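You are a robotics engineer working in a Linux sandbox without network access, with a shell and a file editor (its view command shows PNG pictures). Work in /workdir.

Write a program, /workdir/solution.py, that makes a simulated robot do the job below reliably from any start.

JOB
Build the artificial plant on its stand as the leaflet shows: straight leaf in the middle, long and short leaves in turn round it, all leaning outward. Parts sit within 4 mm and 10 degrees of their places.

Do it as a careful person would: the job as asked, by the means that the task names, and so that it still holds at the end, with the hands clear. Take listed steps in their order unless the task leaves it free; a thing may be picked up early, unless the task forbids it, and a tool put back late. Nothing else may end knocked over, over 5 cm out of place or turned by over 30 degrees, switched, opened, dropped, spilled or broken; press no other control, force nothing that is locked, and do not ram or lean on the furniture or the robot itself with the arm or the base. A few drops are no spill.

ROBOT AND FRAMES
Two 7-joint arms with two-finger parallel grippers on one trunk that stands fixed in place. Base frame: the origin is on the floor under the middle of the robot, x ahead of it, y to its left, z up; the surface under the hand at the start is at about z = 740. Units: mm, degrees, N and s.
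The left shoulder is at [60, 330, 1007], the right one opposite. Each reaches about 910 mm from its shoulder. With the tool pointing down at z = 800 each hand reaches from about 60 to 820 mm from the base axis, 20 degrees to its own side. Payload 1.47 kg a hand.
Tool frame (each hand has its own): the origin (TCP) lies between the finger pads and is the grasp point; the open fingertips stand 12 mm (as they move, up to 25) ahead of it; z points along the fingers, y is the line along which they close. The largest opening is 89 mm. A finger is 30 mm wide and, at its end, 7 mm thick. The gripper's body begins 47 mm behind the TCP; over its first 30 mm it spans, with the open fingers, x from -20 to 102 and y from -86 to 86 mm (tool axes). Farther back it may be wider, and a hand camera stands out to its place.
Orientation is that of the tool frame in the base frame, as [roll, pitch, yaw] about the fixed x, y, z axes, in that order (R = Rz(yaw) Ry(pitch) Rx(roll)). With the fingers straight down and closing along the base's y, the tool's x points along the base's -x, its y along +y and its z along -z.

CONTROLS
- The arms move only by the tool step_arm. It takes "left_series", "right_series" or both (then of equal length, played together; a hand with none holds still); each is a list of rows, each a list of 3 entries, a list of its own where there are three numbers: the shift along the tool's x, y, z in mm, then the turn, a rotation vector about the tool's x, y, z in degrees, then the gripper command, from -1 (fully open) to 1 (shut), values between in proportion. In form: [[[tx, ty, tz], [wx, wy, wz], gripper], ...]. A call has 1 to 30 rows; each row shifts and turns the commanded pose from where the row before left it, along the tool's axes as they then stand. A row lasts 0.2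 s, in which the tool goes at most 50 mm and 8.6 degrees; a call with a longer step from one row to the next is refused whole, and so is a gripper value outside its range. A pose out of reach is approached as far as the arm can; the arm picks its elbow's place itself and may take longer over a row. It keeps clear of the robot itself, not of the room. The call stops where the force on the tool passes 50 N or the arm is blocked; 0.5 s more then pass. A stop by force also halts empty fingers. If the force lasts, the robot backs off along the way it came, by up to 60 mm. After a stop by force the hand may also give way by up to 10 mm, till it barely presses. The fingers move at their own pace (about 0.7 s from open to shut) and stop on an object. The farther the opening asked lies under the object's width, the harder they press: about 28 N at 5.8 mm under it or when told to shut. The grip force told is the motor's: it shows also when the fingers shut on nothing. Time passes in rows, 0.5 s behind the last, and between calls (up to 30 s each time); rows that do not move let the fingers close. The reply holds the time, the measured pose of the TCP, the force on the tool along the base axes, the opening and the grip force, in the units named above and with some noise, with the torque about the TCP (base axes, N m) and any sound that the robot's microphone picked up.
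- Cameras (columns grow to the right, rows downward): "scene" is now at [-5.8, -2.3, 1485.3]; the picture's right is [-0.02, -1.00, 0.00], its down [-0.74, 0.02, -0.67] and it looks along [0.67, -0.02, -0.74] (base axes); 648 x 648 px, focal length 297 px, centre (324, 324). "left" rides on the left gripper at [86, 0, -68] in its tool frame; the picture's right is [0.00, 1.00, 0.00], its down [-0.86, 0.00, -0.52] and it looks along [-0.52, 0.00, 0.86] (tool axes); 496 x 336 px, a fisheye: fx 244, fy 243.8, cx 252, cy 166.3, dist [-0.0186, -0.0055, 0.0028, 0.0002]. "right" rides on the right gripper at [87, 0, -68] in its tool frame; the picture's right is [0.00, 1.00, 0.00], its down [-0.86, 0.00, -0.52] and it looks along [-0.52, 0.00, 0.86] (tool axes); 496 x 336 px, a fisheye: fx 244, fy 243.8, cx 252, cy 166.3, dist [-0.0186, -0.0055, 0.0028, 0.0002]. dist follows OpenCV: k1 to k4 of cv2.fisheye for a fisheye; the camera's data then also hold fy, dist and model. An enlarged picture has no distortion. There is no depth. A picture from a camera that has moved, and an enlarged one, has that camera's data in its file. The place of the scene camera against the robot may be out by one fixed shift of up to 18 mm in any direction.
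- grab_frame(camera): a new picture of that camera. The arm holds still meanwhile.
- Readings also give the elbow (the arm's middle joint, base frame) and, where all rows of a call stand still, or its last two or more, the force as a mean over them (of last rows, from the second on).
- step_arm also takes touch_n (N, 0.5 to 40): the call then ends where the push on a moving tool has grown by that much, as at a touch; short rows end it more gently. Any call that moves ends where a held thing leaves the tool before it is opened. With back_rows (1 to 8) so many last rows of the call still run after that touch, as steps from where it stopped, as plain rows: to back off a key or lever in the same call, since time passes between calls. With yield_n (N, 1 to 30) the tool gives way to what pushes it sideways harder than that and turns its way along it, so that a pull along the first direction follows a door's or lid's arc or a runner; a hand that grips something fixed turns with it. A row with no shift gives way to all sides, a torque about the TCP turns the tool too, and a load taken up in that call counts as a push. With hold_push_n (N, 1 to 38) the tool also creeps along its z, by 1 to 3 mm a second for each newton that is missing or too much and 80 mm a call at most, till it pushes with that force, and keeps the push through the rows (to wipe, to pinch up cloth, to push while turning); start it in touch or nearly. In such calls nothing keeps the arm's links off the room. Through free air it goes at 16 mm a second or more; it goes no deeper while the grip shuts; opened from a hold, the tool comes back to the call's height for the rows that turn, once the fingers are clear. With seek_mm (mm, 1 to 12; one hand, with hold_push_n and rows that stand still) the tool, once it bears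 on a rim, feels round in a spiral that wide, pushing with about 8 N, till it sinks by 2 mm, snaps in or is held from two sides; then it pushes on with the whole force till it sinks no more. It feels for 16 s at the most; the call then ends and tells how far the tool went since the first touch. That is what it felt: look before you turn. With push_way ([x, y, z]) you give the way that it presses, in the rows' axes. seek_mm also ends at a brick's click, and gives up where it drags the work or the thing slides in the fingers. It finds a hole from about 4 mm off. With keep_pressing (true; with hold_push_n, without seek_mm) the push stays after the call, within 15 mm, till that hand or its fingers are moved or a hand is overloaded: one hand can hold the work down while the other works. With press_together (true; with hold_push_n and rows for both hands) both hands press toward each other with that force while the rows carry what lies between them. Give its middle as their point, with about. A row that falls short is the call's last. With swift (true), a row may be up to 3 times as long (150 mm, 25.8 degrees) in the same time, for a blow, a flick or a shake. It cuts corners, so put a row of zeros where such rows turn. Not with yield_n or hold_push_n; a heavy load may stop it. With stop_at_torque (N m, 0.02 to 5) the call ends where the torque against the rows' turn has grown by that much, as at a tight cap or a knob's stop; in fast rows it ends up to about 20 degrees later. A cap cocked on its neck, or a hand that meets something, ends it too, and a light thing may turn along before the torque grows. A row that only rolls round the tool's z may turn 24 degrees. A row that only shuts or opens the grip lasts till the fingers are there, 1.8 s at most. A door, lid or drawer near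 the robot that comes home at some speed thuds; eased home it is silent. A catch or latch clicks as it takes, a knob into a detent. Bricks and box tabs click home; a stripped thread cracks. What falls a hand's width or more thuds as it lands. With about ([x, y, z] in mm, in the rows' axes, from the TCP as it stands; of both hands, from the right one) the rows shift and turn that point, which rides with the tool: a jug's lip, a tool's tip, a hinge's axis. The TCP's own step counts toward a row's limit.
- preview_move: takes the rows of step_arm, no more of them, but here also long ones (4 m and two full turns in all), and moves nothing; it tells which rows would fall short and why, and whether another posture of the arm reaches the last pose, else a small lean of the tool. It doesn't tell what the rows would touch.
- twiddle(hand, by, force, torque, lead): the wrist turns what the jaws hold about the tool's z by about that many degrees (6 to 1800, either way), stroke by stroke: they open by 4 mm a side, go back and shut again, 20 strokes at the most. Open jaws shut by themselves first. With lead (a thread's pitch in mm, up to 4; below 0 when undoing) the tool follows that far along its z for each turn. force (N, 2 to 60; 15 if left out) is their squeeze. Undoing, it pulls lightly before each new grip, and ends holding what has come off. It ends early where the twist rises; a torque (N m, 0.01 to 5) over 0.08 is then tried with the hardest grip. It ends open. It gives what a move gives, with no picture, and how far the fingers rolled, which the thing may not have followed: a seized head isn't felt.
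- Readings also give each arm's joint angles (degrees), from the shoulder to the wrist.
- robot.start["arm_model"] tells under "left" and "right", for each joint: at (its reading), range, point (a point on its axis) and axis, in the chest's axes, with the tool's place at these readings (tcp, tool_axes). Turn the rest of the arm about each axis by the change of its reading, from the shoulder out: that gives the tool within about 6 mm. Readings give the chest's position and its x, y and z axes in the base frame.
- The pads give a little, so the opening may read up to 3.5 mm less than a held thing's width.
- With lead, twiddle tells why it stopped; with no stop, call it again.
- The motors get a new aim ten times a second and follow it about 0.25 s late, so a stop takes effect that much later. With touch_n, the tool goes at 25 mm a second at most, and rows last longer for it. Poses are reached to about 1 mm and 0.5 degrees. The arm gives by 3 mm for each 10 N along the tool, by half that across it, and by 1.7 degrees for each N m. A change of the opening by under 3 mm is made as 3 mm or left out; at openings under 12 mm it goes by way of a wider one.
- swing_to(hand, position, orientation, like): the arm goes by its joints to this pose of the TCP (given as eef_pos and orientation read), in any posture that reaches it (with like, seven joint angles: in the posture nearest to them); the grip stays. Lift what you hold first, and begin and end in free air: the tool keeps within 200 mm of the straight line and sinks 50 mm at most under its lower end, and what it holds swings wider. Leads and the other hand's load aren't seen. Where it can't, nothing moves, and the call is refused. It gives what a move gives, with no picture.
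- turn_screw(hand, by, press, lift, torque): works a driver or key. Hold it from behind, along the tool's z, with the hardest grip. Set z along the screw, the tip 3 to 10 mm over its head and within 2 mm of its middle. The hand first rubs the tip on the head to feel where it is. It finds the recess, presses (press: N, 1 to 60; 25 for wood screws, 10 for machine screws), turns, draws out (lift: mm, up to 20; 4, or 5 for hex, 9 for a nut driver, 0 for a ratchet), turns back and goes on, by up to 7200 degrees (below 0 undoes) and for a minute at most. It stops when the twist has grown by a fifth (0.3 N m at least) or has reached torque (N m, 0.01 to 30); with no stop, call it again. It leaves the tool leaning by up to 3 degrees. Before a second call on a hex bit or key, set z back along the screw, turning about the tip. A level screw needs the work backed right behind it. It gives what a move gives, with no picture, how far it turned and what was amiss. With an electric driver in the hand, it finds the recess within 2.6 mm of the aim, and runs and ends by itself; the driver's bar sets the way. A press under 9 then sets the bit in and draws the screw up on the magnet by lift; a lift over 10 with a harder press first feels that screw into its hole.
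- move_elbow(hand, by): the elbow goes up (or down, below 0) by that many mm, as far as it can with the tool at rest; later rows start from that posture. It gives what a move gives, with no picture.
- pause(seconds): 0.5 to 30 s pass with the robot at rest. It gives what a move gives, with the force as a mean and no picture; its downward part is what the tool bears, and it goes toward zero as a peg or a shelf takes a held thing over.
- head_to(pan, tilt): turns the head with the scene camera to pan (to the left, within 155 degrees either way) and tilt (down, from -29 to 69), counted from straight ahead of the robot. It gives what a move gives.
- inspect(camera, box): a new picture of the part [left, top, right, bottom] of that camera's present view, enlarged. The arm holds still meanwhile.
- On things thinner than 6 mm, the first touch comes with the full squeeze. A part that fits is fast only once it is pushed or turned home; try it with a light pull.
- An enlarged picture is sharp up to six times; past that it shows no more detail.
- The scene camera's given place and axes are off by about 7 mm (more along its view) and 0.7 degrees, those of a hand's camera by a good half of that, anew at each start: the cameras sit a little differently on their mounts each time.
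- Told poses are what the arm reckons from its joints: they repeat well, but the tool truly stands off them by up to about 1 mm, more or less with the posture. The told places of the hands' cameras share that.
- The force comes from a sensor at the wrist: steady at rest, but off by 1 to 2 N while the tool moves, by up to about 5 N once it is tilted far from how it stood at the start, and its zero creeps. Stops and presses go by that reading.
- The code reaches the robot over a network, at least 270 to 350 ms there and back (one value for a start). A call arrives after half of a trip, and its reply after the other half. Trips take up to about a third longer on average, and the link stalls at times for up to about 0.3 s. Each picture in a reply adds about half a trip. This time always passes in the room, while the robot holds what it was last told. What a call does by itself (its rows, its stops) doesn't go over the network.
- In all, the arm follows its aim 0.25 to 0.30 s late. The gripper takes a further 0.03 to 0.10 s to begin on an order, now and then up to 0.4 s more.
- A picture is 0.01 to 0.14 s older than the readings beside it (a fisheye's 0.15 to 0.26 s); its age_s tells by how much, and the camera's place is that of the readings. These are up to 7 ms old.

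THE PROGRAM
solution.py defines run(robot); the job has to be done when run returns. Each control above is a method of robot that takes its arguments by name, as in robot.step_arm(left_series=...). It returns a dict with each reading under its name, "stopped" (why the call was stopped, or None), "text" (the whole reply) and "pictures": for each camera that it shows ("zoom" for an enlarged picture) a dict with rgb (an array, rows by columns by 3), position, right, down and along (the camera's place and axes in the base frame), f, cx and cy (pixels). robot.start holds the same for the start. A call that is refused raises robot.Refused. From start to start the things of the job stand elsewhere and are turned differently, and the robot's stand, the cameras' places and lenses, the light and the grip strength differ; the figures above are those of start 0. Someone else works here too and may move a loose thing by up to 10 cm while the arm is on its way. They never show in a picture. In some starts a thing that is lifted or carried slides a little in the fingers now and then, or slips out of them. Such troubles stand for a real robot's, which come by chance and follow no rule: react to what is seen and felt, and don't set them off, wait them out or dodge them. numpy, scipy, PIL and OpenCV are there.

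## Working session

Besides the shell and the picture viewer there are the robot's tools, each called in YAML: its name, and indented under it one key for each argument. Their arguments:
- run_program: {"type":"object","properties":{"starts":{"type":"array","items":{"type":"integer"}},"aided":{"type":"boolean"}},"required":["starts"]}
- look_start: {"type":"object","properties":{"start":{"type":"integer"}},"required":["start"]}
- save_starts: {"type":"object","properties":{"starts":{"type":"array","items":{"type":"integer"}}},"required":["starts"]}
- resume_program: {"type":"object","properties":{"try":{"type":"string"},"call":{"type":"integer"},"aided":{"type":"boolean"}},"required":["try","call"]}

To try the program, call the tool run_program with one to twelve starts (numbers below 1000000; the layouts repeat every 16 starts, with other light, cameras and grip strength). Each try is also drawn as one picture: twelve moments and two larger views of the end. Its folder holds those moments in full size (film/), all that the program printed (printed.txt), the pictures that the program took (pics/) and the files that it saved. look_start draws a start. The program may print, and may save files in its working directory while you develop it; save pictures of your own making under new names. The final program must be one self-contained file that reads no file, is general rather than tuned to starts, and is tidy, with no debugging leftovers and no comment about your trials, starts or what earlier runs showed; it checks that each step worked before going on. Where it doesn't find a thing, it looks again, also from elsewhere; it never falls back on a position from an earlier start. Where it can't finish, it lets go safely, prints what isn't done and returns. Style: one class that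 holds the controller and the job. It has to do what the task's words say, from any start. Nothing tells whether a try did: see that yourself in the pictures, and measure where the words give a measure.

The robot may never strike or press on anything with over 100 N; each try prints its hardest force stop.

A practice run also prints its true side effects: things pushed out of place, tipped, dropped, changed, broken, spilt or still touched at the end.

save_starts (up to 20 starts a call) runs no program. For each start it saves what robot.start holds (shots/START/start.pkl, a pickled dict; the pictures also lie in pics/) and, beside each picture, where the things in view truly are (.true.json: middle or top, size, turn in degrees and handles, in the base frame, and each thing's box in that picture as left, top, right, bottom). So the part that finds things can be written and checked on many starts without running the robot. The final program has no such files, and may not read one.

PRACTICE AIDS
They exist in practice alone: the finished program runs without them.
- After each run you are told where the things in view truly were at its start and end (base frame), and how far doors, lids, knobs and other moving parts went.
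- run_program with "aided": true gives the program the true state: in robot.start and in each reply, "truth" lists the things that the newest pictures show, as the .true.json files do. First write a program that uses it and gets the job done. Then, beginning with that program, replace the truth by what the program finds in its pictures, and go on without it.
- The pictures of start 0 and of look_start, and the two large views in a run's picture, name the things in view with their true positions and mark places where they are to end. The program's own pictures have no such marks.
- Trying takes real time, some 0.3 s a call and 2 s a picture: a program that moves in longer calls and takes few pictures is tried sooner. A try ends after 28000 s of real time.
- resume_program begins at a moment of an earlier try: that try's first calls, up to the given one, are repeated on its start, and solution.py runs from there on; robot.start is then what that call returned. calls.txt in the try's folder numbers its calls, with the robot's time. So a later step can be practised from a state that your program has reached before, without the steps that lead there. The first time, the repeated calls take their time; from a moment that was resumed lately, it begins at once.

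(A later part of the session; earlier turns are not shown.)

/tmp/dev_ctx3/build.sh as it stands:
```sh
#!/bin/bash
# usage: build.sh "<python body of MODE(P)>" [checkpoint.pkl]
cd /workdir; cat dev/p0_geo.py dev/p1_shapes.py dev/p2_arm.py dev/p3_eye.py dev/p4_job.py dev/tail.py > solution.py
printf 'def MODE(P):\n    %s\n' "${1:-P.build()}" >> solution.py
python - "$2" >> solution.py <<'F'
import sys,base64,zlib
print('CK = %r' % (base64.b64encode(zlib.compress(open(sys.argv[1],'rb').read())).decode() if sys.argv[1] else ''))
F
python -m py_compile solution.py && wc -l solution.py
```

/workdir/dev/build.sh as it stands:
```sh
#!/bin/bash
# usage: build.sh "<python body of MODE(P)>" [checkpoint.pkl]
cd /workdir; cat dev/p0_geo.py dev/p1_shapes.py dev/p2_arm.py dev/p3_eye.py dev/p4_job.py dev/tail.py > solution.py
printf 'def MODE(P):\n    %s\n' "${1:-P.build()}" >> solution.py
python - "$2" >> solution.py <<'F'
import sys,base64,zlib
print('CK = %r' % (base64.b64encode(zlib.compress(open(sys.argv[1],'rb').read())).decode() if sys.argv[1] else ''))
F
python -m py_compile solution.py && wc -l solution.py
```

```bash
cd /workdir; sed -n 1,345p dev/p4_job.py
```

```text
    def calibrate(self, distance):
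        """Looks at the disc from several sides with both hands, and takes the cameras' places and the disc's from that."""
        disc, views = self.things["disc"], []
        for hand in SIDE:
            self.park(OTHER[hand])
            own = []
            for roll in np.radians([-130, -45, 45, 130]):
                own += self.look(hand, disc.T[:3, 3], 76, ["disc"], distance=distance, earlier=own, roll=roll)
            views += own
        for view in views:
            view.marks = self.disc_marks(view, disc.T)
        views = [view for view in views if view.marks is not None]
        self.require(all(sum(view.hand == hand for view in views) > 2 for hand in SIDE), "the disc is not where it was seen")
        mounts, T, misfit = self.adjust(self.batches + [(disc.T, views)])
        self.log("calibrate", len(views), misfit, T[:3, 3], T[:3, 2] / DEG, [(m[:3, 3], turn_of(m) / DEG) for m in mounts.values()])
        self.require(misfit < 1.1, "the views of the disc disagree")
        self.mount, disc.T = mounts, T
        for view in views:
            del view.maps, view.depth
        self.batches.append((T, views))

    # The survey

    def survey(self, spread):
        """Pictures the table from above, and finds anew everything that is not yet built in."""
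        views, loose = [], [name for name, thing in self.things.items() if not thing.done]
        for hand in SIDE:
            self.park(hand)
        for hand in SIDE:
            self.park(OTHER[hand])
            for x, y, z, slant in STATIONS:
                place = np.array([x, y * SIDE[hand], z]) + spread * self.random.uniform(-1, 1, 3) * [1, 1, 0.4]
                if self.reach(hand, facing(place, [slant, 0, -1], -Y) @ inverse(CAMERA)):
                    views += [self.snap(hand, tile, loose) for tile in TILES]
        self.require(len(views) > 6, "the table could not be surveyed")
        self.floor = TABLE + 215
        leaves = [thing for thing in map(self.things.pop, loose) if thing.kind in BLADES]
        if self.inset is None:
            self.find_table(views)
        self.find_leaflet(views)
        if not self.batches:
            self.find_upright("disc", views, alone=True)
            self.require("disc" in self.things, "the disc was not found")
            self.calibrate(330)
            del self.things["disc"]
            for view in views:
                view.camera = view.told @ self.mount[view.hand]
            self.find_leaflet(views)
        for kind in TARGETS:
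            if kind not in self.things:
                self.find_upright(kind, views)
        self.find_racks(views)
        if self.remaining()[0] in BLADES:
            sides = self.look_at_plant()
            self.find_planted(sides)
            views += sides
        self.find_leaves(views, leaves)
        self.floor = TABLE

    def missing(self):
        return [kind for kind in dict.fromkeys(STEPS) if len(self.named(kind)) < STEPS.count(kind)]

    def remaining(self):
        steps = list(STEPS)
        for thing in self.things.values():
            if thing.done:
                steps.remove(thing.kind)
        return steps

    def undo(self, kind):
        """Notes that the parts of this kind, and all that come after them, are no longer known to sit right."""
        for thing in self.things.values():
            thing.done &= thing.kind not in STEPS[STEPS.index(kind):]

    def middle(self, name):
        """The middle of a thing and the radius of a ball round it."""
        cloud = self.cloud(name)
        middle = (cloud.min(0) + cloud.max(0)) / 2
        return middle, np.linalg.norm(cloud - middle, axis=1).max()

    def refit(self, name, views, slack=FREE, frame=None):
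        """Fits a part anew to these views, and tells whether it is there."""
        if not views:
            return False
        thing, views = self.things[name], [self.shade(view, [name]) for view in views]
        if frame is None:
            frame = self.tool(thing.hand) if thing.hand else pose(self.middle(name)[0])
        T, match = self.fit_near(thing.kind, thing.T, views, slack, frame)
        self.log("refit", name, len(views), round(match, 2), (T - thing.T)[:3, 3], apart(T, thing.T)[1] / DEG)
        if match > 0.22:
            self.put(name, T)
        return match > 0.22

    def put(self, name, T):
        """Notes where a thing is."""
        thing = self.things[name]
        thing.T = shifted(T, max(TABLE - apply(T, thing.shape.cloud)[:, 2].min(), 0) * Z)
        if thing.hand:
            thing.hold = inverse(self.tool(thing.hand)) @ thing.T

    def over_plant(self, name):
        return np.hypot(*(self.things[name].T[:3, 3] - self.site)[:2]) < SITE_RADIUS

    def examine(self, name):
        """Looks at a part closely, and notes where it is and whether it sits in its place."""
        there = self.examine_leaf(name) if self.things[name].kind in BLADES else self.examine_upright(name)
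        self.require(there, f"the {name} is not where it was thought to be")
        self.things[name].done = self.seated(name)

    def examine_leaf(self, name):
        leaf, (middle, radius) = self.things[name], self.middle(name)
        in_plant = self.remaining()[0] in BLADES and self.over_plant(name)
        faces = [side * leaf.T[:3, 1] - 0.8 * Z for side in (1, -1)]
        views = self.look_round(middle, radius + (20 if in_plant else 50), [name], faces if in_plant else STEEP)
        if not views:
            return False
        for key in self.named("rack"):
            rack = self.things[key]
            T, match = self.fit(rack.shape, rack.T, [self.shade(view, [key]) for view in views], [8, 5, 3, 2], FLAT / 5)
            self.log("rack again", match, (T - rack.T)[:3, 3], apart(T, rack.T)[1] / DEG)
            rack.T = T if match > 0.3 else rack.T
        del self.things[name]
        if in_plant:
            self.find_planted(views)
        self.find_leaves(views, [leaf])
        if name not in self.things:
            return False
        T = self.things[name].T
        if T[2, 2] > 0.9 and abs(T[2, 3] - TABLE - RACK_HEIGHT) < 6:
            T[2, 3] = TABLE + RACK_HEIGHT
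            self.refit(name, views, FREE / 5 * [1, 1, 0, 1, 1, 1], pose(T[:3, 3]))
        return True

    def examine_upright(self, name):
        thing, (middle, radius) = self.things[name], self.middle(name)
        raised = thing.T[2, 3] > TABLE + 35
        if raised and name == "pot":
            views = self.look_round(middle - 20 * Z, radius + 30, [name, "stand"], OBLIQUE, 3)
            self.refit("stand", views, FLAT / 5)
        else:
            views = self.look_round(middle, radius + 15, [name])
        if views and not raised:
            thing.T = self.scan(name, thing.T, views, 14)
        there = self.refit(name, views, FREE / 2 if raised else FLAT)
        if there and name in SEATS and self.seated(name, 6):
            thing.T = self.seats(name)[0]
            if name == "disc":
                self.calibrate(220)
            else:
                self.refit(name, views, FLAT / 5 * [1, 1, 0, 0, 0, 0])
        return there

    # The places of the parts

    def choose_site(self):
        """Where to build: near the front of the table, where both hands reach from above and little is in the way."""
        cells = CELLS[::2, ::2][self.inset[::2, ::2] > 100]
        cost = np.hypot(cells[:, 0] - 350, 2 * cells[:, 1]) / 50
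        for name, thing in self.things.items():
            if name != "stand":
                distances = cKDTree(self.cloud(name)[:, :2]).query(cells[:, :2])[0]
                cost += (distances < SITE_RADIUS + 6) * (1.5 if thing.kind in STEPS else 100)
        return cells[np.argmin(cost)].astype(float)

    def seats(self, kind):
        """The poses that are right for a part of this kind and not yet taken."""
        if kind in BLADES:
            taken = [thing.T for thing in self.things.values() if thing.done and thing.kind == kind]
            return np.array([T for T in self.things["disc"].T @ leaf_seats(kind) if all(apart(T, leaf)[0] > 15 for leaf in taken)])
        yaw = yaw_of(self.things["stand"].T)
        if kind == "stand":
            return np.array([pose(self.site, (yaw + turn) * Z) for turn in np.radians([0, -20, 20])])
        base, height, _ = SEATS[kind]
        turns = np.radians(np.arange(0, 360, 60 if kind == "disc" else 15))
        return np.array([pose(self.things[base].T[:3, 3] + height * Z, (yaw + turn) * Z) for turn in turns])

    def seated(self, name, play=None):
        """Whether a part sits in a place that is right for it, on all that belongs under it."""
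        thing, due = self.things[name], self.remaining()[0]
        if thing.kind != due and not (thing.kind in BLADES and due in BLADES):
            return False
        play = play or {"stand": 15, "pot": min(2 + 0.2 * self.attempts, 3.5)}.get(name, 4)
        height = 5 if thing.kind in BLADES else 3
        return any(np.hypot(*(T - thing.T)[:2, 3]) < play and abs(T - thing.T)[2, 3] < height and apart(T, thing.T)[1] < 10 * DEG
                   for T in self.seats(thing.kind))

    # Taking and putting

    @staticmethod
    def require(condition, trouble):
        if not condition:
            raise Trouble(trouble)

    def grasp_options(self, name):
        """The tool poses that may take a thing, their costs, and the openings before the grip."""
        thing = self.things[name]
        if thing.kind in TARGETS:
            poses, costs = upright_grasps(thing.kind)
            return thing.T @ poses, costs, np.full(len(poses), GRIPS[thing.kind][0])
        poses, costs, ends, twisting = COLLAR_GRASPS
        in_slot = thing.T[2, 2] > 0.9
        upward = 0 if in_slot else np.arctan2(thing.T[2, 1], thing.T[2, 0])
        poses = pose(turn=(upward - ROLL_STEP * round(upward / ROLL_STEP)) * Z) @ poses
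        usable = ((thing.T @ poses)[:, 2, 2] < -0.4) & ~(twisting & in_slot)
        poses, costs, ends = poses[usable], costs[usable], ends[usable]
        blade = cKDTree(thing.shape.cloud[thing.shape.cloud[:, 2] > 36])
        balls = carried(poses, gripper(18)[gripper(18)[:, 3] > 8])
        clear = (blade.query(balls[..., :3])[0] - balls[..., 3]).min(1) > 2
        poses, openings = poses[clear], GRIPS[thing.kind][0] + (ends[clear] - 12) / 2
        costs = costs[clear] + 4 * (self.hands_gap(thing.kind, poses).max(1) < 18)
        poses = np.vstack([poses, poses, blade_grasps(thing.kind)])
        return thing.T @ poses, np.r_[costs, costs + 1.5, 0, 0], np.r_[openings, openings - 8, 26, 26]

    @staticmethod
    def hands_gap(kind, grasps):
        """The gap between a hand at each of these grasps on a leaf and the other hand at each grasp on its blade."""
        first, gaps = carried(grasps, gripper(34)[gripper(34)[:, 3] > 6]), []
        for second in carried(blade_grasps(kind), gripper(26)):
            distances = cdist(first[..., :3].reshape(-1, 3), second[:, :3]) - second[:, 3]
            gaps.append((distances.min(1).reshape(first.shape[:2]) - first[..., 3]).min(1))
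        return np.column_stack(gaps)

    def choose_grasp(self, name):
        """The best way to take a thing, with its cost, or None."""
        poses, costs, openings = self.grasp_options(name)
        best = None
        for hand in SIDE:
            other = self.body(OTHER[hand], self.rest[OTHER[hand]])
            gap, cost = self.room(hand, [name], other, table=False), np.full(len(poses), np.inf)
            for opening in set(openings):
                balls = carried(poses, gripper(opening))
                some = np.flatnonzero((openings == opening) & (underside(balls) > TABLE + 0.8))
                gaps = np.min([gap(carried(poses[some] @ pose(-back * Z), gripper(opening))) for back in (0, 20, 60)], 0)
                cost[some] = np.where(gaps > self.caution, costs[some] + 3 * np.exp(-gaps / 3), np.inf)
            some = np.flatnonzero(np.isfinite(cost))
            if not len(some):
                continue
            tracks = np.stack([poses[some], poses[some] @ pose(-60 * Z), shifted(poses[some], 45 * Z)], 1)
            postures, strain = self.plan(hand, tracks)
            strain[self.room(hand, (), other)(self.arm_balls(hand, postures[:, 0])) < 10] = np.inf
            k = np.argmin(strain + cost[some])
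            total = strain[k] + cost[some[k]]
            if np.isfinite(total) and (best is None or total < best.cost):
                best = SimpleNamespace(hand=hand, cost=total, opening=openings[some[k]], posture=postures[k, 1],
                                       pose=inverse(self.things[name].T) @ poses[some[k]])
        return best

    def holds(self, hand):
        return self.state[hand + "_grip_width"] > 0.8 and self.opening[hand] == 0

    def take(self, name, grasp):
        thing, hand = self.things[name], grasp.hand
        planned = thing.T
        self.log("grasp", name, hand, grasp.cost, grasp.opening, (thing.T @ grasp.pose)[:3, 2], np.degrees(grasp.posture))
        self.park(OTHER[hand])
        self.jaws(hand, grasp.opening)
        self.require(self.travel(hand, grasp.posture), f"the way to the {name} is blocked")
        there = self.refit(name, [self.peek(hand, *self.middle(name), [name])], FLAT / 10)
        self.require(there and close(thing.T, planned, 6, 6), f"the {name} has moved")
        goal = thing.T @ grasp.pose
        if self.move(hand, goal @ pose(-35 * Z), 4, touch_n=5):
            self.move(hand, goal, 2.5, touch_n=4)
        if not close(self.tool(hand), goal, 3.5, 3):
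            self.caution = min(self.caution + 3, 9)
            raise Trouble(f"the fingers met something on their way to the {name}")
        over_table = underside(carried(self.tool(hand), gripper(grasp.opening))) - TABLE
        if over_table < 4.5 and thing.kind in BLADES and not self.state["stopped"]:
            self.move(hand, shifted(self.tool(hand), -(over_table + 1.5) * Z), 0.6, touch_n=2.5)
        width = self.jaws(hand, 0)
        self.require(GRIPS[thing.kind][1] < width < GRIPS[thing.kind][2], f"the fingers missed the {name}")
        thing.hand, thing.hold = hand, inverse(self.tool(hand)) @ thing.T
        self.move(hand, shifted(goal, 45 * Z), 12)
        self.require(self.holds(hand), f"the {name} slipped out")
        self.caution = 0.0

    def bring(self, name, goals, height, skip=()):
        """Carries a held thing to this height over the best of these poses, and tells which that is."""
        hand = self.things[name].hand
        tools = goals @ inverse(self.things[name].hold)
        postures, cost = self.plan(hand, np.stack([shifted(tools, height * Z), tools, tools @ pose(-55 * Z)], 1))
        gaps = np.minimum(self.room(hand, table=False)(carried(tools, gripper(self.state[hand + "_grip_width"] + 14))),
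                          self.room(hand, skip, table=False)(carried(tools, self.hand_balls(hand))))
        cost += np.where(gaps > 1, 2 * np.exp(-abs(gaps) / 25), np.inf) + 0.5 * abs(postures[:, 0] - self.joints(hand)).max(1)
        k = np.argmin(cost)
        self.require(np.isfinite(cost[k]), f"the {name} cannot be put down from this grip")
        self.require(self.travel(hand, postures[k, 0]) and self.holds(hand), f"the {name} was not brought to its place")
        return goals[k]

    def lower(self, name, goal):
        """Lowers a held thing to a pose till it bears on something, and tells how far above that pose it stopped."""
        thing = self.things[name]
        tool, height = goal @ inverse(thing.hold), (thing.T - goal)[2, 3]
        self.move(thing.hand, shifted(tool, height * Z))
        if self.move(thing.hand, shifted(tool, min(height, 8) * Z), 2.5, touch_n=4):
            self.move(thing.hand, shifted(tool, -5 * Z), 1.0, touch_n=4)
        self.require(self.holds(thing.hand), f"the {name} slipped out")
        self.log("above", (thing.T - goal)[2, 3])
        return (thing.T - goal)[2, 3]

    def let_go(self, hand, back=60.0, wider=16.0):
        if not self.opening[hand]:
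            self.jaws(hand, self.state[hand + "_grip_width"] + wider)
        for thing in self.things.values():
            thing.hand = None if thing.hand == hand else thing.hand
        self.move(hand, self.tool(hand) @ pose(-back * Z), 15)

    def set_aside(self, name):
        """Lays a held thing down on a free part of the table, away from the plant."""
        thing, cells, goals = self.things[name], CELLS[self.inset > 125], []
        others = cKDTree(np.vstack([self.cloud(other) for other in self.things if other != name])[:, :2])
        cells = cells[(np.linalg.norm(cells - self.site, axis=1) > 220) & (cells[:, 0] < 680) & (cells[:, 1] * SIDE[thing.hand] > -200)]
        cells = cells[others.query(cells[:, :2])[0] > 45]
        for cell in self.random.choice(cells, 800):
            T = pose(turn=self.random.uniform(0, 7) * Z)
            if thing.kind in BLADES:
                T = T @ pose(turn=self.random.normal(size=3) * [0.6, 0.6, 0]) @ pose(turn=np.pi * X) @ thing.hold
            cloud = apply(T, thing.shape.cloud)
            lowest = min(cloud[:, 2].min(), underside(carried(T @ inverse(thing.hold), gripper(36))) - 1)
            shift = cell - [*cloud.mean(0)[:2], lowest]
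            space = others.query((cloud[::5] + shift)[:, :2], distance_upper_bound=60)[0].min()
            if space > 15:
                goals.append((cloud[:, 2].max() - lowest - min(space, 60) / 2, shifted(T, shift)))
        self.require(goals, f"there is no free place for the {name}")
        goals.sort(key=lambda each: each[0])
        self.lower(name, self.bring(name, np.array([T for _, T in goals[:100]]), 45))
        self.let_go(thing.hand)

    def awkwardness(self, poses, obstacles):
        """How hard a leaf would be to grip, and to push on, at each of these poses."""
        collars, axes = poses[:, :3, 3], poses[:, :3, 2]
        rays = (collars - np.array([arm.points[0] for arm in self.arms.values()])[:, None]) * [1, 1, 0]
        beyond = (np.linalg.norm(rays, axis=2) - 715 - 85 * (unit(rays) * axes).sum(2) ** 2).min(0)
        far = np.linalg.norm(rays + 50 * axes * [1, 1, 0], axis=2).min(0) - 820
        space = np.min([tree.query(collars, distance_upper_bound=60)[0] for tree in obstacles.values()], 0)
        tried = sum(np.exp(-np.linalg.norm((poses - T)[:, :3] @ [0, 0, 30, 1], axis=1) / 15) for T in self.ungripped)
        return np.maximum(beyond, 0) / 15 + np.maximum(far, 0) / 5 + np.maximum(60 - space, 0) / 6 + 3 * tried

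    def sliding(self, name, starts, ways, on_blade, gyration, cone):
        """A leaf's poses after each 10 mm of a fingertip's strokes; points of the table's plane are complex numbers."""
        thing = self.things[name]
        centre = apply(thing.T, midrib(thing.kind, 0.2)[:3, 3])
        rim, starts = (self.cloud(name)[::3] - centre) @ PLANE, starts - centre @ PLANE
        passed = 1e3 * np.outer(on_blade, thing.shape.cloud[::3, 2] > 20)
        shift, turn = 0 * starts, 1 + 0 * starts
```

```bash
cd /workdir; sed -n 346,700p dev/p4_job.py; cat dev/tail.py
```

```text
        for step in range(1, 81):
            finger = (starts + 2 * step * ways - shift) / turn
            arm = rim[(abs(rim - finger[:, None]) + passed).argmin(1)]
            normal = (arm - finger) / abs(arm - finger)
            force = gyration ** 2 * ways / turn + arm * (ways / turn * arm.conj()).real
            force = normal * np.exp(1j * np.clip(np.angle(force / normal), -cone, cone))
            spin = (force * arm.conj()).imag / gyration ** 2
            amount = np.maximum(9 - abs(arm - finger), 0) / np.maximum(((force + 1j * spin * arm) / normal).real, 0.5)
            shift, turn = shift + amount * force * turn, turn * np.exp(1j * amount * spin)
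            if step % 5 == 0:
                poses = np.tile(np.eye(4), (len(starts), 1, 1))
                poses[:, :3, :3] = Rotation.from_rotvec(np.outer(np.angle(turn), Z)).as_matrix()
                poses[:, :3, 3] = centre + level(shift)
                yield poses @ shifted(thing.T, -centre)

    def strokes(self, name, skip):
        """Strokes of a fingertip, from beside a leaf or from its blade against its collar, that make it easier to grip.

        Each is given as start, shift and the leaf's pose after it, the best first, judged by two ways of sliding.
        """
        thing, count = self.things[name], 1500
        rim, spot = self.cloud(name)[::3] @ PLANE, apply(thing.T, midrib(thing.kind, 0.2)[:3, 3])
        around = self.random.choice(rim, count) + 40 * np.exp(7j * self.random.random(count))
        nearest = rim[abs(rim - around[:, None]).argmin(1)]
        on_blade = np.arange(count) < count // 10
        normals = np.where(on_blade, -thing.T[:3, 2] @ PLANE, nearest - around)
        ways = normals / abs(normals) * np.exp(1j * self.random.uniform(-0.9, 0.9, count))
        starts = np.where(on_blade, spot @ PLANE, nearest - ways * self.random.uniform(10, 35, count))
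        obstacles = {key: cKDTree(self.cloud(key)) for key in self.things if key not in skip}
        gaps = {key: tree.query(self.cloud(name)[::15])[0].min() for key, tree in obstacles.items()}
        costs = np.outer(np.arange(1, 17) / 10, np.ones(count))
        for gyration, cone in ((35, 0.4), (65, 0.6)):
            outcomes, harm = list(self.sliding(name, starts, ways, on_blade, gyration, cone)), np.zeros(count)
            for poses, cost in zip(outcomes, costs):
                points = carried(poses, as_balls(thing.shape.cloud[::15], 0))[..., :3]
                for key in (key for key in gaps if gaps[key] < 190):
                    meets = obstacles[key].query(points, distance_upper_bound=15)[0].min(1) < min(gaps[key] - 3, 12)
                    harm[meets] = np.maximum(harm[meets], 3 if self.things[key].kind in BLADES else np.inf)
                harm[ndimage.map_coordinates(self.inset, ((points - CELLS[0, 0])[..., :2] / CELL).T, order=0).min(0) < 15] = np.inf
                cost += (harm + self.awkwardness(poses, obstacles)) / 2
        starts, best = np.where(on_blade[:, None], spot, level(starts) + TABLE * Z), costs.argmin(0)
        return [(starts[k], level(10 * (best[k] + 1) * ways[k]), outcomes[best[k]][k])
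                for k in np.argsort(costs.min(0))[:np.isfinite(costs[0]).sum()]]

    def choose_stroke(self, name):
        """The best stroke on a leaf that the nearer hand can make, with the leaves that have to be taken out of its way."""
        thing, hand, count = self.things[name], nearer_hand(self.middle(name)[0]), 60
        self.ungripped.append(thing.T)
        movable = [key for key, other in self.things.items()
                   if other.kind in BLADES and self.middle(key)[0][2] < TABLE + 35 and self.choose_grasp(key)]
        corners = grid([-15, 15], [-7, 7], [fingertip(0)])
        gap = self.room(hand, [name, *movable], self.body(OTHER[hand], self.rest[OTHER[hand]]), table=False)
        for start, shift, outcome in self.strokes(name, [name, *movable])[:900]:
            ray = (start - self.arms[hand].points[0]) * [1, 1, 0]
            tilts = np.clip((np.linalg.norm(ray) - 680) / 4 + self.random.uniform(-12, 25, count), 0, 62) * DEG
            tools = np.array([facing(start, np.tan(tilt) * unit(unit(ray) + self.random.normal(size=3) * [0.2, 0.2, 0]) - Z,
                                     self.random.normal(size=3)) for tilt in tilts])
            tips = corners @ tools[:, :3, :3].swapaxes(1, 2)
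            lowest = tips[..., 2].min(1)
            weights = np.exp((lowest[:, None] - tips[..., 2]) / 3)[..., None]
            tools[:, :3, 3] -= (tips * weights).sum(1) / weights.sum(1) * [1, 1, 0] + np.outer(lowest, Z)
            tracks = np.stack([shifted(tools, by) for by in (45 * Z, 0 * Z, *np.linspace(shift / 16, shift, 16))], 1)
            balls = carried(tracks, gripper(0))
            own = self.cloud(name)[(thing.shape.cloud[:, 2] < 20) | (start[2] == TABLE)]
            clear = (cKDTree(own).query(balls[:, 1, :, :3])[0] - balls[:, 1, :, 3]).min(1) > 1
            clear &= underside(balls[:, 1]) > TABLE - 0.5
            if clear.any():
                clear[clear] = gap(balls[clear]).min(1) > 2
            if clear.any():
                postures, strain = self.plan(hand, tracks[clear][:, [0, 1, -1]])
                strain[np.min([gap(self.arm_balls(hand, postures[:, k])) for k in (1, 2)], 0) < 5] = np.inf
                k = np.argmin(strain + tilts[clear])
                if np.isfinite(strain[k]):
                    sliding = carried(between(thing.T, outcome, np.linspace(0, 1, 12)), as_balls(thing.shape.cloud[::15], 15))
                    swept = np.vstack([*sliding, *balls[clear][k]])
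                    blockers = [key for key in movable if (cdist(self.cloud(key), swept[:, :3]) - swept[:, 3]).min() < 10]
                    return SimpleNamespace(hand=hand, posture=postures[k, 0], tool=tools[clear][k], shift=shift,
                                           outcome=outcome, blockers=blockers)
        raise Trouble(f"the {name} cannot be gripped or pushed where it lies")

    def push(self, name, stroke):
        """Slides a leaf that cannot be gripped where it lies toward a place where it can."""
        hand, tool = stroke.hand, stroke.tool
        self.log("push", name, tool[:3, 3], stroke.shift, tool[:3, 2], (stroke.outcome - self.things[name].T)[:3, 3], np.degrees(stroke.posture))
        self.park(OTHER[hand])
        self.jaws(hand, 0)
        self.require(self.travel(hand, stroke.posture, shifted(tool, 45 * Z)), f"the way to the {name} is blocked")
        self.move(hand, shifted(tool, 15 * Z), 10)
        self.move(hand, shifted(tool, -8 * Z), 1.2, touch_n=3)
        self.move(hand, shifted(self.aim[hand], stroke.shift), 3, touch_n=10, hold_push_n=3.5, push_way=(-tool[2, :3]).tolist())
        self.things[name].T = stroke.outcome
        self.move(hand, shifted(self.tool(hand), 45 * Z), 12)
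        self.jaws(hand, 40)

    # The steps of the job

    def place_stand(self, name):
        stand = self.things[name]
        goal = self.bring(name, self.seats(name), 30)
        self.lower(name, goal)
        self.let_go(stand.hand)
        stand.T = goal

    def stack(self, name):
        """Sets the pot on the stand, or the weight or the disc in the pot."""
        thing, (base, _, height) = self.things[name], SEATS[name]
        hand, seat = thing.hand, self.things[base].T
        goal = self.bring(name, self.seats(name), height, TARGETS)
        middle = (self.middle(name)[0] + self.middle(base)[0]) / 2
        views = self.look_round(middle, 135, [name, base], OBLIQUE, hand=OTHER[hand])
        if views and not (self.refit(base, views, FLAT / 5 * [1, 1, 0, 0, 0, 0]) and close(self.things[base].T, seat, 5, 5)):
            self.undo(base)
            raise Trouble(f"the {base} has moved")
        goal = shifted(goal, (self.things[base].T - seat)[:3, 3])
        self.refit(name, views + [self.peek(hand, *self.middle(name), [name])], FREE / 2)
        self.require(self.lower(name, goal) < 15, f"the {name} does not go down to its place")
        self.let_go(hand)
        thing.T = goal

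    def meeting(self, name):
        """Postures in which the hand at a leaf's collar and the other one can meet, and the other's grasp on the blade."""
        thing, count = self.things[name], 600
        giver, taker, grasps = thing.hand, OTHER[thing.hand], blade_grasps(thing.kind)
        tools = (self.seats(thing.kind)[:, None] @ grasps).reshape(-1, 4, 4)
        ahead = self.plan(taker, np.stack([tools, shifted(tools, 60 * Z), tools @ pose(-55 * Z)], 1))[1].reshape(-1, len(grasps)).min(0)
        ahead[self.hands_gap(thing.kind, inverse(thing.hold)[None])[0] < 14] = np.inf
        which = self.random.integers(len(grasps), size=count)
        places = self.random.uniform([400, -200, 880], [680, 200, 1080], (count, 3))
        ways = self.random.uniform([-0.3, 0.3, -1], [1, 1, 0], (count, 3)) * [1, SIDE[giver], 1]
        takes = np.array([facing(place, way, self.random.normal(size=3)) for place, way in zip(places, ways)])
        gives = takes @ np.linalg.inv(thing.hold @ grasps)[which]
        taking, cost = self.plan(taker, np.stack([takes, takes @ pose(-70 * Z)], 1))
        giving, more = self.plan(giver, np.stack([gives, gives @ pose(-70 * Z)], 1))
        cost += more + ahead[which] + (places[:, 2] - 880) / 200
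        for hand, postures in ((taker, taking), (giver, giving)):
            gap = self.room(hand, other=MAST)
            gaps = np.minimum(self.posture_gap(hand, postures[:, 0], gap), self.posture_gap(hand, postures[:, 1], gap))
            cost += np.where(gaps > 25, 2 * np.exp(-abs(gaps) / 40), np.inf)
        for k in np.argsort(cost)[:min(np.isfinite(cost).sum(), 30)]:
            pairs = [(giver, giving[k, 0]), (taker, taking[k, 0])]
            if all(self.room(hand, other=self.body(*other))(self.arm_balls(hand, posture[None]))[0] > 25
                   for (hand, posture), other in zip(pairs, pairs[::-1])):
                self.log("meeting", cost[k], places[k], takes[k, :3, 2], gives[k, :3, 2], np.degrees(giving[k, 0]), np.degrees(taking[k, 0]))
                return giving[k, 0], taking[k, 1], grasps[which[k]]
        raise Trouble(f"the {name} cannot be handed over from this grip")

    def hand_over(self, name):
        """Passes a leaf from the hand at its collar to the other one, which takes its blade from the tip."""
        thing = self.things[name]
        giver, taker = thing.hand, OTHER[thing.hand]
        self.jaws(taker, 26)
        for _ in range(3):
            giving, taking, grasp = self.meeting(name)
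            self.require(self.travel(giver, giving) and self.holds(giver), f"the {name} was not brought to the other hand")
            self.require(self.travel(taker, taking), "the other hand could not come to it")
            planned = thing.T @ grasp
            views = [self.peek(hand, *self.middle(name), [name]) for hand in SIDE]
            self.require(self.refit(name, views), f"the {name} has shifted in the hand")
            if close(planned, thing.T @ grasp, 20, 12):
                break
            self.park(taker)
        else:
            raise Trouble(f"the {name} does not stay still in the hand")
        self.move(taker, thing.T @ grasp @ pose(-70 * Z))
        self.require(self.move(taker, thing.T @ grasp, 5, touch_n=4), "the other hand met something")
        self.require(0.8 < self.jaws(taker, 0) < 8, f"the other hand missed the {name}")
        thing.hand, thing.hold = taker, inverse(grasp)
        self.let_go(giver, 70)
        self.require(self.holds(taker), f"the {name} slipped out")

    def sight(self, name, slot):
        """Measures a held leaf over its slot with both cameras, each set right by what it sees of the disc."""
        thing, disc = self.things[name], self.things["disc"]
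        point = apply(disc.T @ slot, 15 * Z)
        views = [self.peek(hand, point, 62, ["disc"]) for hand in (thing.hand, OTHER[thing.hand])]
        fits = [self.fit(disc.shape.mouths, disc.T, [view], [3, 2, 1, 0.5, 0.5], np.array([2, 2, 0, 0, 0, 0.005])) for view in views]
        self.log("disc", [(round(m, 2), (T - disc.T)[:3, 3], (yaw_of(T) - yaw_of(disc.T)) / DEG) for T, m in fits])
        self.require(max(match for _, match in fits) > 0.15, "the disc has moved")
        if all(match > 0.15 for _, match in fits):
            disc.T = fits[0][0]
            views[1].camera = shifted(views[1].camera, (disc.T - fits[1][0])[:3, 3])
        self.require(self.refit(name, views, PINCHED), f"the {name} has shifted in the hand")
        self.put(name, self.fit(thing.shape.foot, thing.T, views, [1, 0.5, 0.5], np.array([0.5, 0.5, 0.5, 0, 0, 0]))[0])

    def peg_error(self, name, goal):
        """How far the end of a leaf's peg stands beside where it would be at the goal."""
        return np.hypot(*apply(inverse(goal) @ self.things[name].T, -PEG * Z)[:2])

    def align(self, name, goal):
        """Nudges a held leaf till its peg is at the goal; the arm's aim is too coarse for one move to do that."""
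        thing = self.things[name]
        for count in range(10):
            tilt = pose(-PEG * Z, self.random.uniform(-1, 1, 3) * [1, 1, 0.3] * min(count / 4, 0.8) * DEG) @ pose(PEG * Z)
            self.move(thing.hand, goal @ tilt @ inverse(thing.hold), 10)
            self.require(self.holds(thing.hand), f"the {name} slipped out")
            if self.peg_error(name, goal) < 0.25 + 0.03 * count:
                break

    def insert(self, name):
        """Stands a leaf that is held by its blade in a free slot, or in the socket."""
        thing, disc = self.things[name], self.things["disc"]
        hand, helper = thing.hand, OTHER[thing.hand]
        self.park(helper)
        slot = inverse(disc.T) @ self.bring(name, self.seats(thing.kind), ENTRY[thing.kind], TARGETS)
        self.move(hand, disc.T @ slot @ pose((PEG + 16) * Z) @ inverse(thing.hold), 15)
        out = (disc.T @ slot)[:3, 1]
        self.require(self.look(helper, apply(disc.T @ slot, 15 * Z), 62, [name, "disc"], [out - 0.9 * Z, -out - 0.9 * Z], 220),
                     "the other camera cannot see the slot")
        self.sight(name, slot)
        offsets = [0 * Z] + [size * heading(k * 90 * DEG + turn) for size, turn in ((0.7, 0), (1.2, 45 * DEG)) for k in (1, 3, 0, 2)]
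        for _ in range(16):
            hover = slot @ pose(offsets[0] + (PEG + 4) * Z)
            self.align(name, disc.T @ hover)
            self.sight(name, slot)
            self.log("error", 10 * (apply(inverse(disc.T @ slot) @ thing.T, -PEG * Z)), turn_of(inverse(disc.T @ slot) @ thing.T) / DEG)
            if self.peg_error(name, disc.T @ hover) < 0.6 and close(thing.T, disc.T @ hover, 3, 2):
                self.move(hand, shifted(self.aim[hand], -(PEG + 7) * disc.T[:3, 2]), 1.0, touch_n=4)
                height = apply(inverse(disc.T @ slot), thing.T[:3, 3])[2]
                self.log("inserted", height)
                if height < PEG - 8:
                    break
                self.move(hand, shifted(self.aim[hand], 5 * Z), 2)
                offsets.append(offsets.pop(0))
        else:
            raise Trouble(f"the {name} does not go into its slot")
        self.let_go(hand, 70, 24)
        thing.T = disc.T @ slot

    def hindrance(self, name):
        """A loose part that has to be moved first: a leaf that lies on the thing, or anything on the stand's place."""
        cloud = self.cloud(name)
        for other, thing in self.things.items():
            if other != name and thing.kind in STEPS and not thing.done:
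                points = self.cloud(other)
                if name == "stand" and np.hypot(*(points - self.site)[:, :2].T).min() < SITE_RADIUS:
                    return other
                rise = (points[:, None, 2] - cloud[:, 2])[cdist(points[:, :2], cloud[:, :2]) < 4]
                if thing.kind in BLADES and len(rise) and np.median(rise) > 0 and cdist(points, cloud).min() < 12:
                    return other
        return None

    def easiest(self, kind):
        """The part of this kind that is the easiest to get into its place."""
        costs = {}
        for name in self.named(kind):
            if not self.things[name].done:
                grasp = self.choose_grasp(name)
                costs[name] = 0 if self.seated(name) else (grasp.cost if grasp else 30) + 10 * bool(self.hindrance(name))
        self.require(costs, f"no {kind} {'leaf ' * (kind in BLADES)}was found")
        return min(costs, key=costs.get)

    def advance(self, kind):
        """Puts a part of this kind in its place, or does one thing that has to be done before that."""
        if kind == "stand":
            self.site = self.choose_site()
        wanted = self.easiest(kind)
        name = wanted if self.seated(wanted) else self.hindrance(wanted) or wanted
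        self.examine(name)
        if self.things[name].done:
            return
        grasp = self.choose_grasp(name)
        if not grasp:
            self.require(self.things[name].kind in BLADES, f"the {name} cannot be gripped where it is")
            stroke = self.choose_stroke(name)
            if not stroke.blockers:
                self.push(name, stroke)
                return
            name = stroke.blockers[0]
            self.examine(name)
            grasp = self.choose_grasp(name)
            self.require(grasp, f"the {name} cannot be gripped where it is")
        self.take(name, grasp)
        by_collar = kind in BLADES and grasp.pose[2, 3] < 55
        if name != wanted or by_collar and (not 12.5 < self.state[grasp.hand + "_grip_width"] < 24
                                            or self.hands_gap(kind, grasp.pose[None]).max() < 18):
            self.set_aside(name)
            return
        if by_collar:
            self.hand_over(name)
        (self.insert if kind in BLADES else self.stack if kind in SEATS else self.place_stand)(name)
        self.examine(name)

    def review(self):
        """Looks at the finished plant once more, and takes back the leaves that no longer sit right."""
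        views = self.look_at_plant()
        for name in [name for kind in BLADES for name in self.named(kind)]:
            thing = self.things[name]
            thing.done = False
            thing.done = self.refit(name, views, STANDING, thing.T) and self.seated(name)
            if not thing.done:
                self.examine(name)

    def free_hands(self):
        """Lays down what is held, draws the empty hands back and takes both arms out of the way."""
        held = {thing.hand: name for name, thing in self.things.items() if thing.hand and self.holds(thing.hand)}
        for hand in SIDE:
            if hand not in held:
                self.let_go(hand, 50 * (self.tool(hand)[2, 3] < 1100))
                self.park(hand)
        for hand, name in held.items():
            thing = self.things[name]
            in_plant = self.over_plant(name) and thing.T[2, 3] < TABLE + 260
            self.move(hand, shifted(self.tool(hand), (ENTRY.get(thing.kind, 70) if in_plant else 30) * Z), 12)
            try:
                self.set_aside(name)
            except Trouble:
                self.move(hand, shifted(self.tool(hand), (TABLE - self.cloud(name)[:, 2].min()) * Z), 3, touch_n=4)
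                self.let_go(hand)
            self.park(hand)

    def build(self, surveyed=False):
        fewest, troubled = len(STEPS), False
        while self.remaining() and self.attempts < 14:
            try:
                for count in range(0 if surveyed else 2):
                    self.survey(70 * (count > 0 or troubled))
                    if not self.missing():
                        break
                surveyed = True
                self.advance(self.remaining()[0])
                if not self.remaining():
                    self.review()
            except (Trouble, self.robot.Refused) as trouble:
                print(f"Looking again: {trouble}.")
                surveyed, troubled = False, True
                self.free_hands()
            self.attempts = 0 if len(self.remaining()) < fewest else self.attempts + 1
            fewest = min(fewest, len(self.remaining()))
        for hand in SIDE:
            self.park(hand)
        print(f"Not done: {', '.join(self.remaining())}." if self.remaining() else "The plant is built.")


import pickle, time, traceback
np.set_printoptions(suppress=True, precision=1, linewidth=200)
MAXBAD = 12
LOG = open("log.txt", "w")
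def fmt(a):
    if isinstance(a, (float, np.floating)): return "%.2f" % a
    if isinstance(a, (list, tuple)): return "[" + " ".join(map(fmt, a)) + "]"
    return str(a)
class Spy:
    def __init__(s, robot): s.r = robot; s.start = robot.start; s.Refused = robot.Refused; s.n = 0; s.shots = []; s.P = None; s.truth = None
    def __getattr__(s, name):
        def call(**k):
            try: r = getattr(s.r, name)(**k)
            except s.r.Refused as x:
                print("  ! refused", name, x, file=LOG, flush=True); raise
            s.n += 1
            if r.get("truth"): s.truth = r["truth"]
            if name == "inspect":
                z = dict(r["pictures"]["zoom"], cam=k["camera"], call=s.n, state={a: b for a, b in s.P.state.items() if a[:4] in ("left", "righ")}, truth=r.get("truth"),
                         things={n: (t.kind, t.T.copy(), t.hand, t.done) for n, t in s.P.things.items()}, mount=dict(s.P.mount))
                z["rgb"] = cv2.imencode(".png", z["rgb"])[1]; s.shots.append(z)
                print("  #%d shot %d %s" % (s.n, len(s.shots) - 1, k["camera"]), file=LOG)
            elif name in ("step_arm", "swing_to"):
                h = k.get("hand") or ("left" if "left_series" in k else "right")
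                print("  #%d %s %s" % (s.n, name[:4], h[0]), len(k.get(h + "_series", [])), "T" if "touch_n" in k else "", np.array(r[h + "_eef_pos"]), np.round(r[h + "_joint angles"]).astype(int),
                      "w", r[h + "_grip_width"], "F", np.array(r[h + "_contact_force"]), r["stopped"] or "", file=LOG, flush=True)
            return r
        return call
class Dev(Planter):
    def log(self, *a): print(*map(fmt, a), file=LOG, flush=True)
    def follow(self, hand, poses, stride=35.0, **o):
        ok = super().follow(hand, poses, stride, **o); d, a = apart(self.tool(hand), poses[-1])
        print("     off %.2f %.2f" % (d, a / DEG), "" if ok else "SHORT", file=LOG); return ok
    caution = 0.0; attempts = 0; ungripped = []
    def free_hands(self):
        import sys
        self.log("TROUBLE", sys.exc_info()[1], "@", self.robot.n); self.bad = getattr(self, "bad", 0) + 1
        super().free_hands()
        if self.bad > MAXBAD: raise SystemError("too many troubles")
KEEP = "things batches mount inset site floor white caution opening aim rest arms random".split()
def traced(name):
    def call(self, *a, **k):
        pickle.dump({k_: getattr(self, k_) for k_ in KEEP if hasattr(self, k_)} | {"n": self.robot.n}, open("ck%d.pkl" % self.robot.n, "wb"))
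        self.log("==", name, [x for x in a if isinstance(x, (str, int))], "@", self.robot.n)
        return getattr(Planter, name)(self, *a, **k)
    return call
for _n in "survey advance stack hand_over insert set_aside push review".split():
    if hasattr(Planter, _n): setattr(Dev, _n, traced(_n))
def run(robot):
    spy = Spy(robot)
    if CK:
        import base64, zlib
        d = pickle.loads(zlib.decompress(base64.b64decode(CK))); spy.n = d.pop("n")
        P = spy.P = Dev.__new__(Dev); P.robot = spy; P.state = dict(robot.start); P.__dict__.update(d)
        for t in P.things.values(): t.shape = SHAPES.get(t.kind, t.shape)
    else:
        P = spy.P = Dev(spy)
    t0 = time.time()
    try:
        MODE(P)
    except Exception:
        traceback.print_exc(file=LOG); print(traceback.format_exc()[-100:])
    P.log("real", time.time() - t0, "cpu", time.process_time(), "sim", P.state["time"], "calls", spy.n)
    pickle.dump(dict(shots=spy.shots, white=P.white, start={k: v for k, v in robot.start.items()}, things={n: (t.kind, t.T, t.hand, t.done) for n, t in P.things.items()}), open("shots.pkl", "wb"))
```

```bash
cd /workdir; export OMP_NUM_THREADS=1 OPENBLAS_NUM_THREADS=1; dev/build.sh; cat dev/lg dev/sum dev/seg; df -h /workdir | tail -1; ls runs | tail -15
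```

```text
1689 solution.py
#!/bin/bash
# lg run [grep-pattern]: compact log
f=$(ls -d /workdir/runs/$1 /workdir/runs/$1* 2>/dev/null | head -1)/log.txt
if [ "$2" = all ]; then sed -e ':a;N;$!ba;s/\n     off/ off/g' $f | sed 's/  */ /g'; else grep -v '^  #\|^     off' $f | sed 's/  */ /g'; fi
#!/bin/bash
# sum run [from] [to]: one-line summary
/workdir/dev/seg $1 ${2:-0} ${3:-99999} | grep "^==\|TROUBLE\|^grasp\|^inserted\|^real" | grep -v "== advance\|== stack\|== hand_over" | sed -e 's/^\(grasp [a-z]* leaf [0-9] [lr]\)[a-z]* \([0-9.]*\).*/\1 \2/' -e 's/^\(grasp [a-z]* [lr]\)[a-z]* \([0-9.]*\).*/\1 \2/' -e 's/== //' -e 's/ leaf//' | awk '{printf "%s | ", $0} END {print ""}'
#!/bin/bash
# seg run from to
/workdir/dev/lg $1 all | awk -v a=$2 -v b=$3 '{ if (match($0,/^ ?#[0-9]+/)) { n=substr($0,RSTART,RLENGTH); gsub(/[ #]/,"",n); n+=0 } if (n>=a && n<=b) print }' | cut -c1-${4:-170}
/dev/vda        252G   11G   72G  13% /
020_start23
020_start24
020_start26
020_start28
020_start30
021_start22
021_start31
021_start32
021_start34
021_start39
021_start41
021_start42
021_start43
021_start44
021_start46
```

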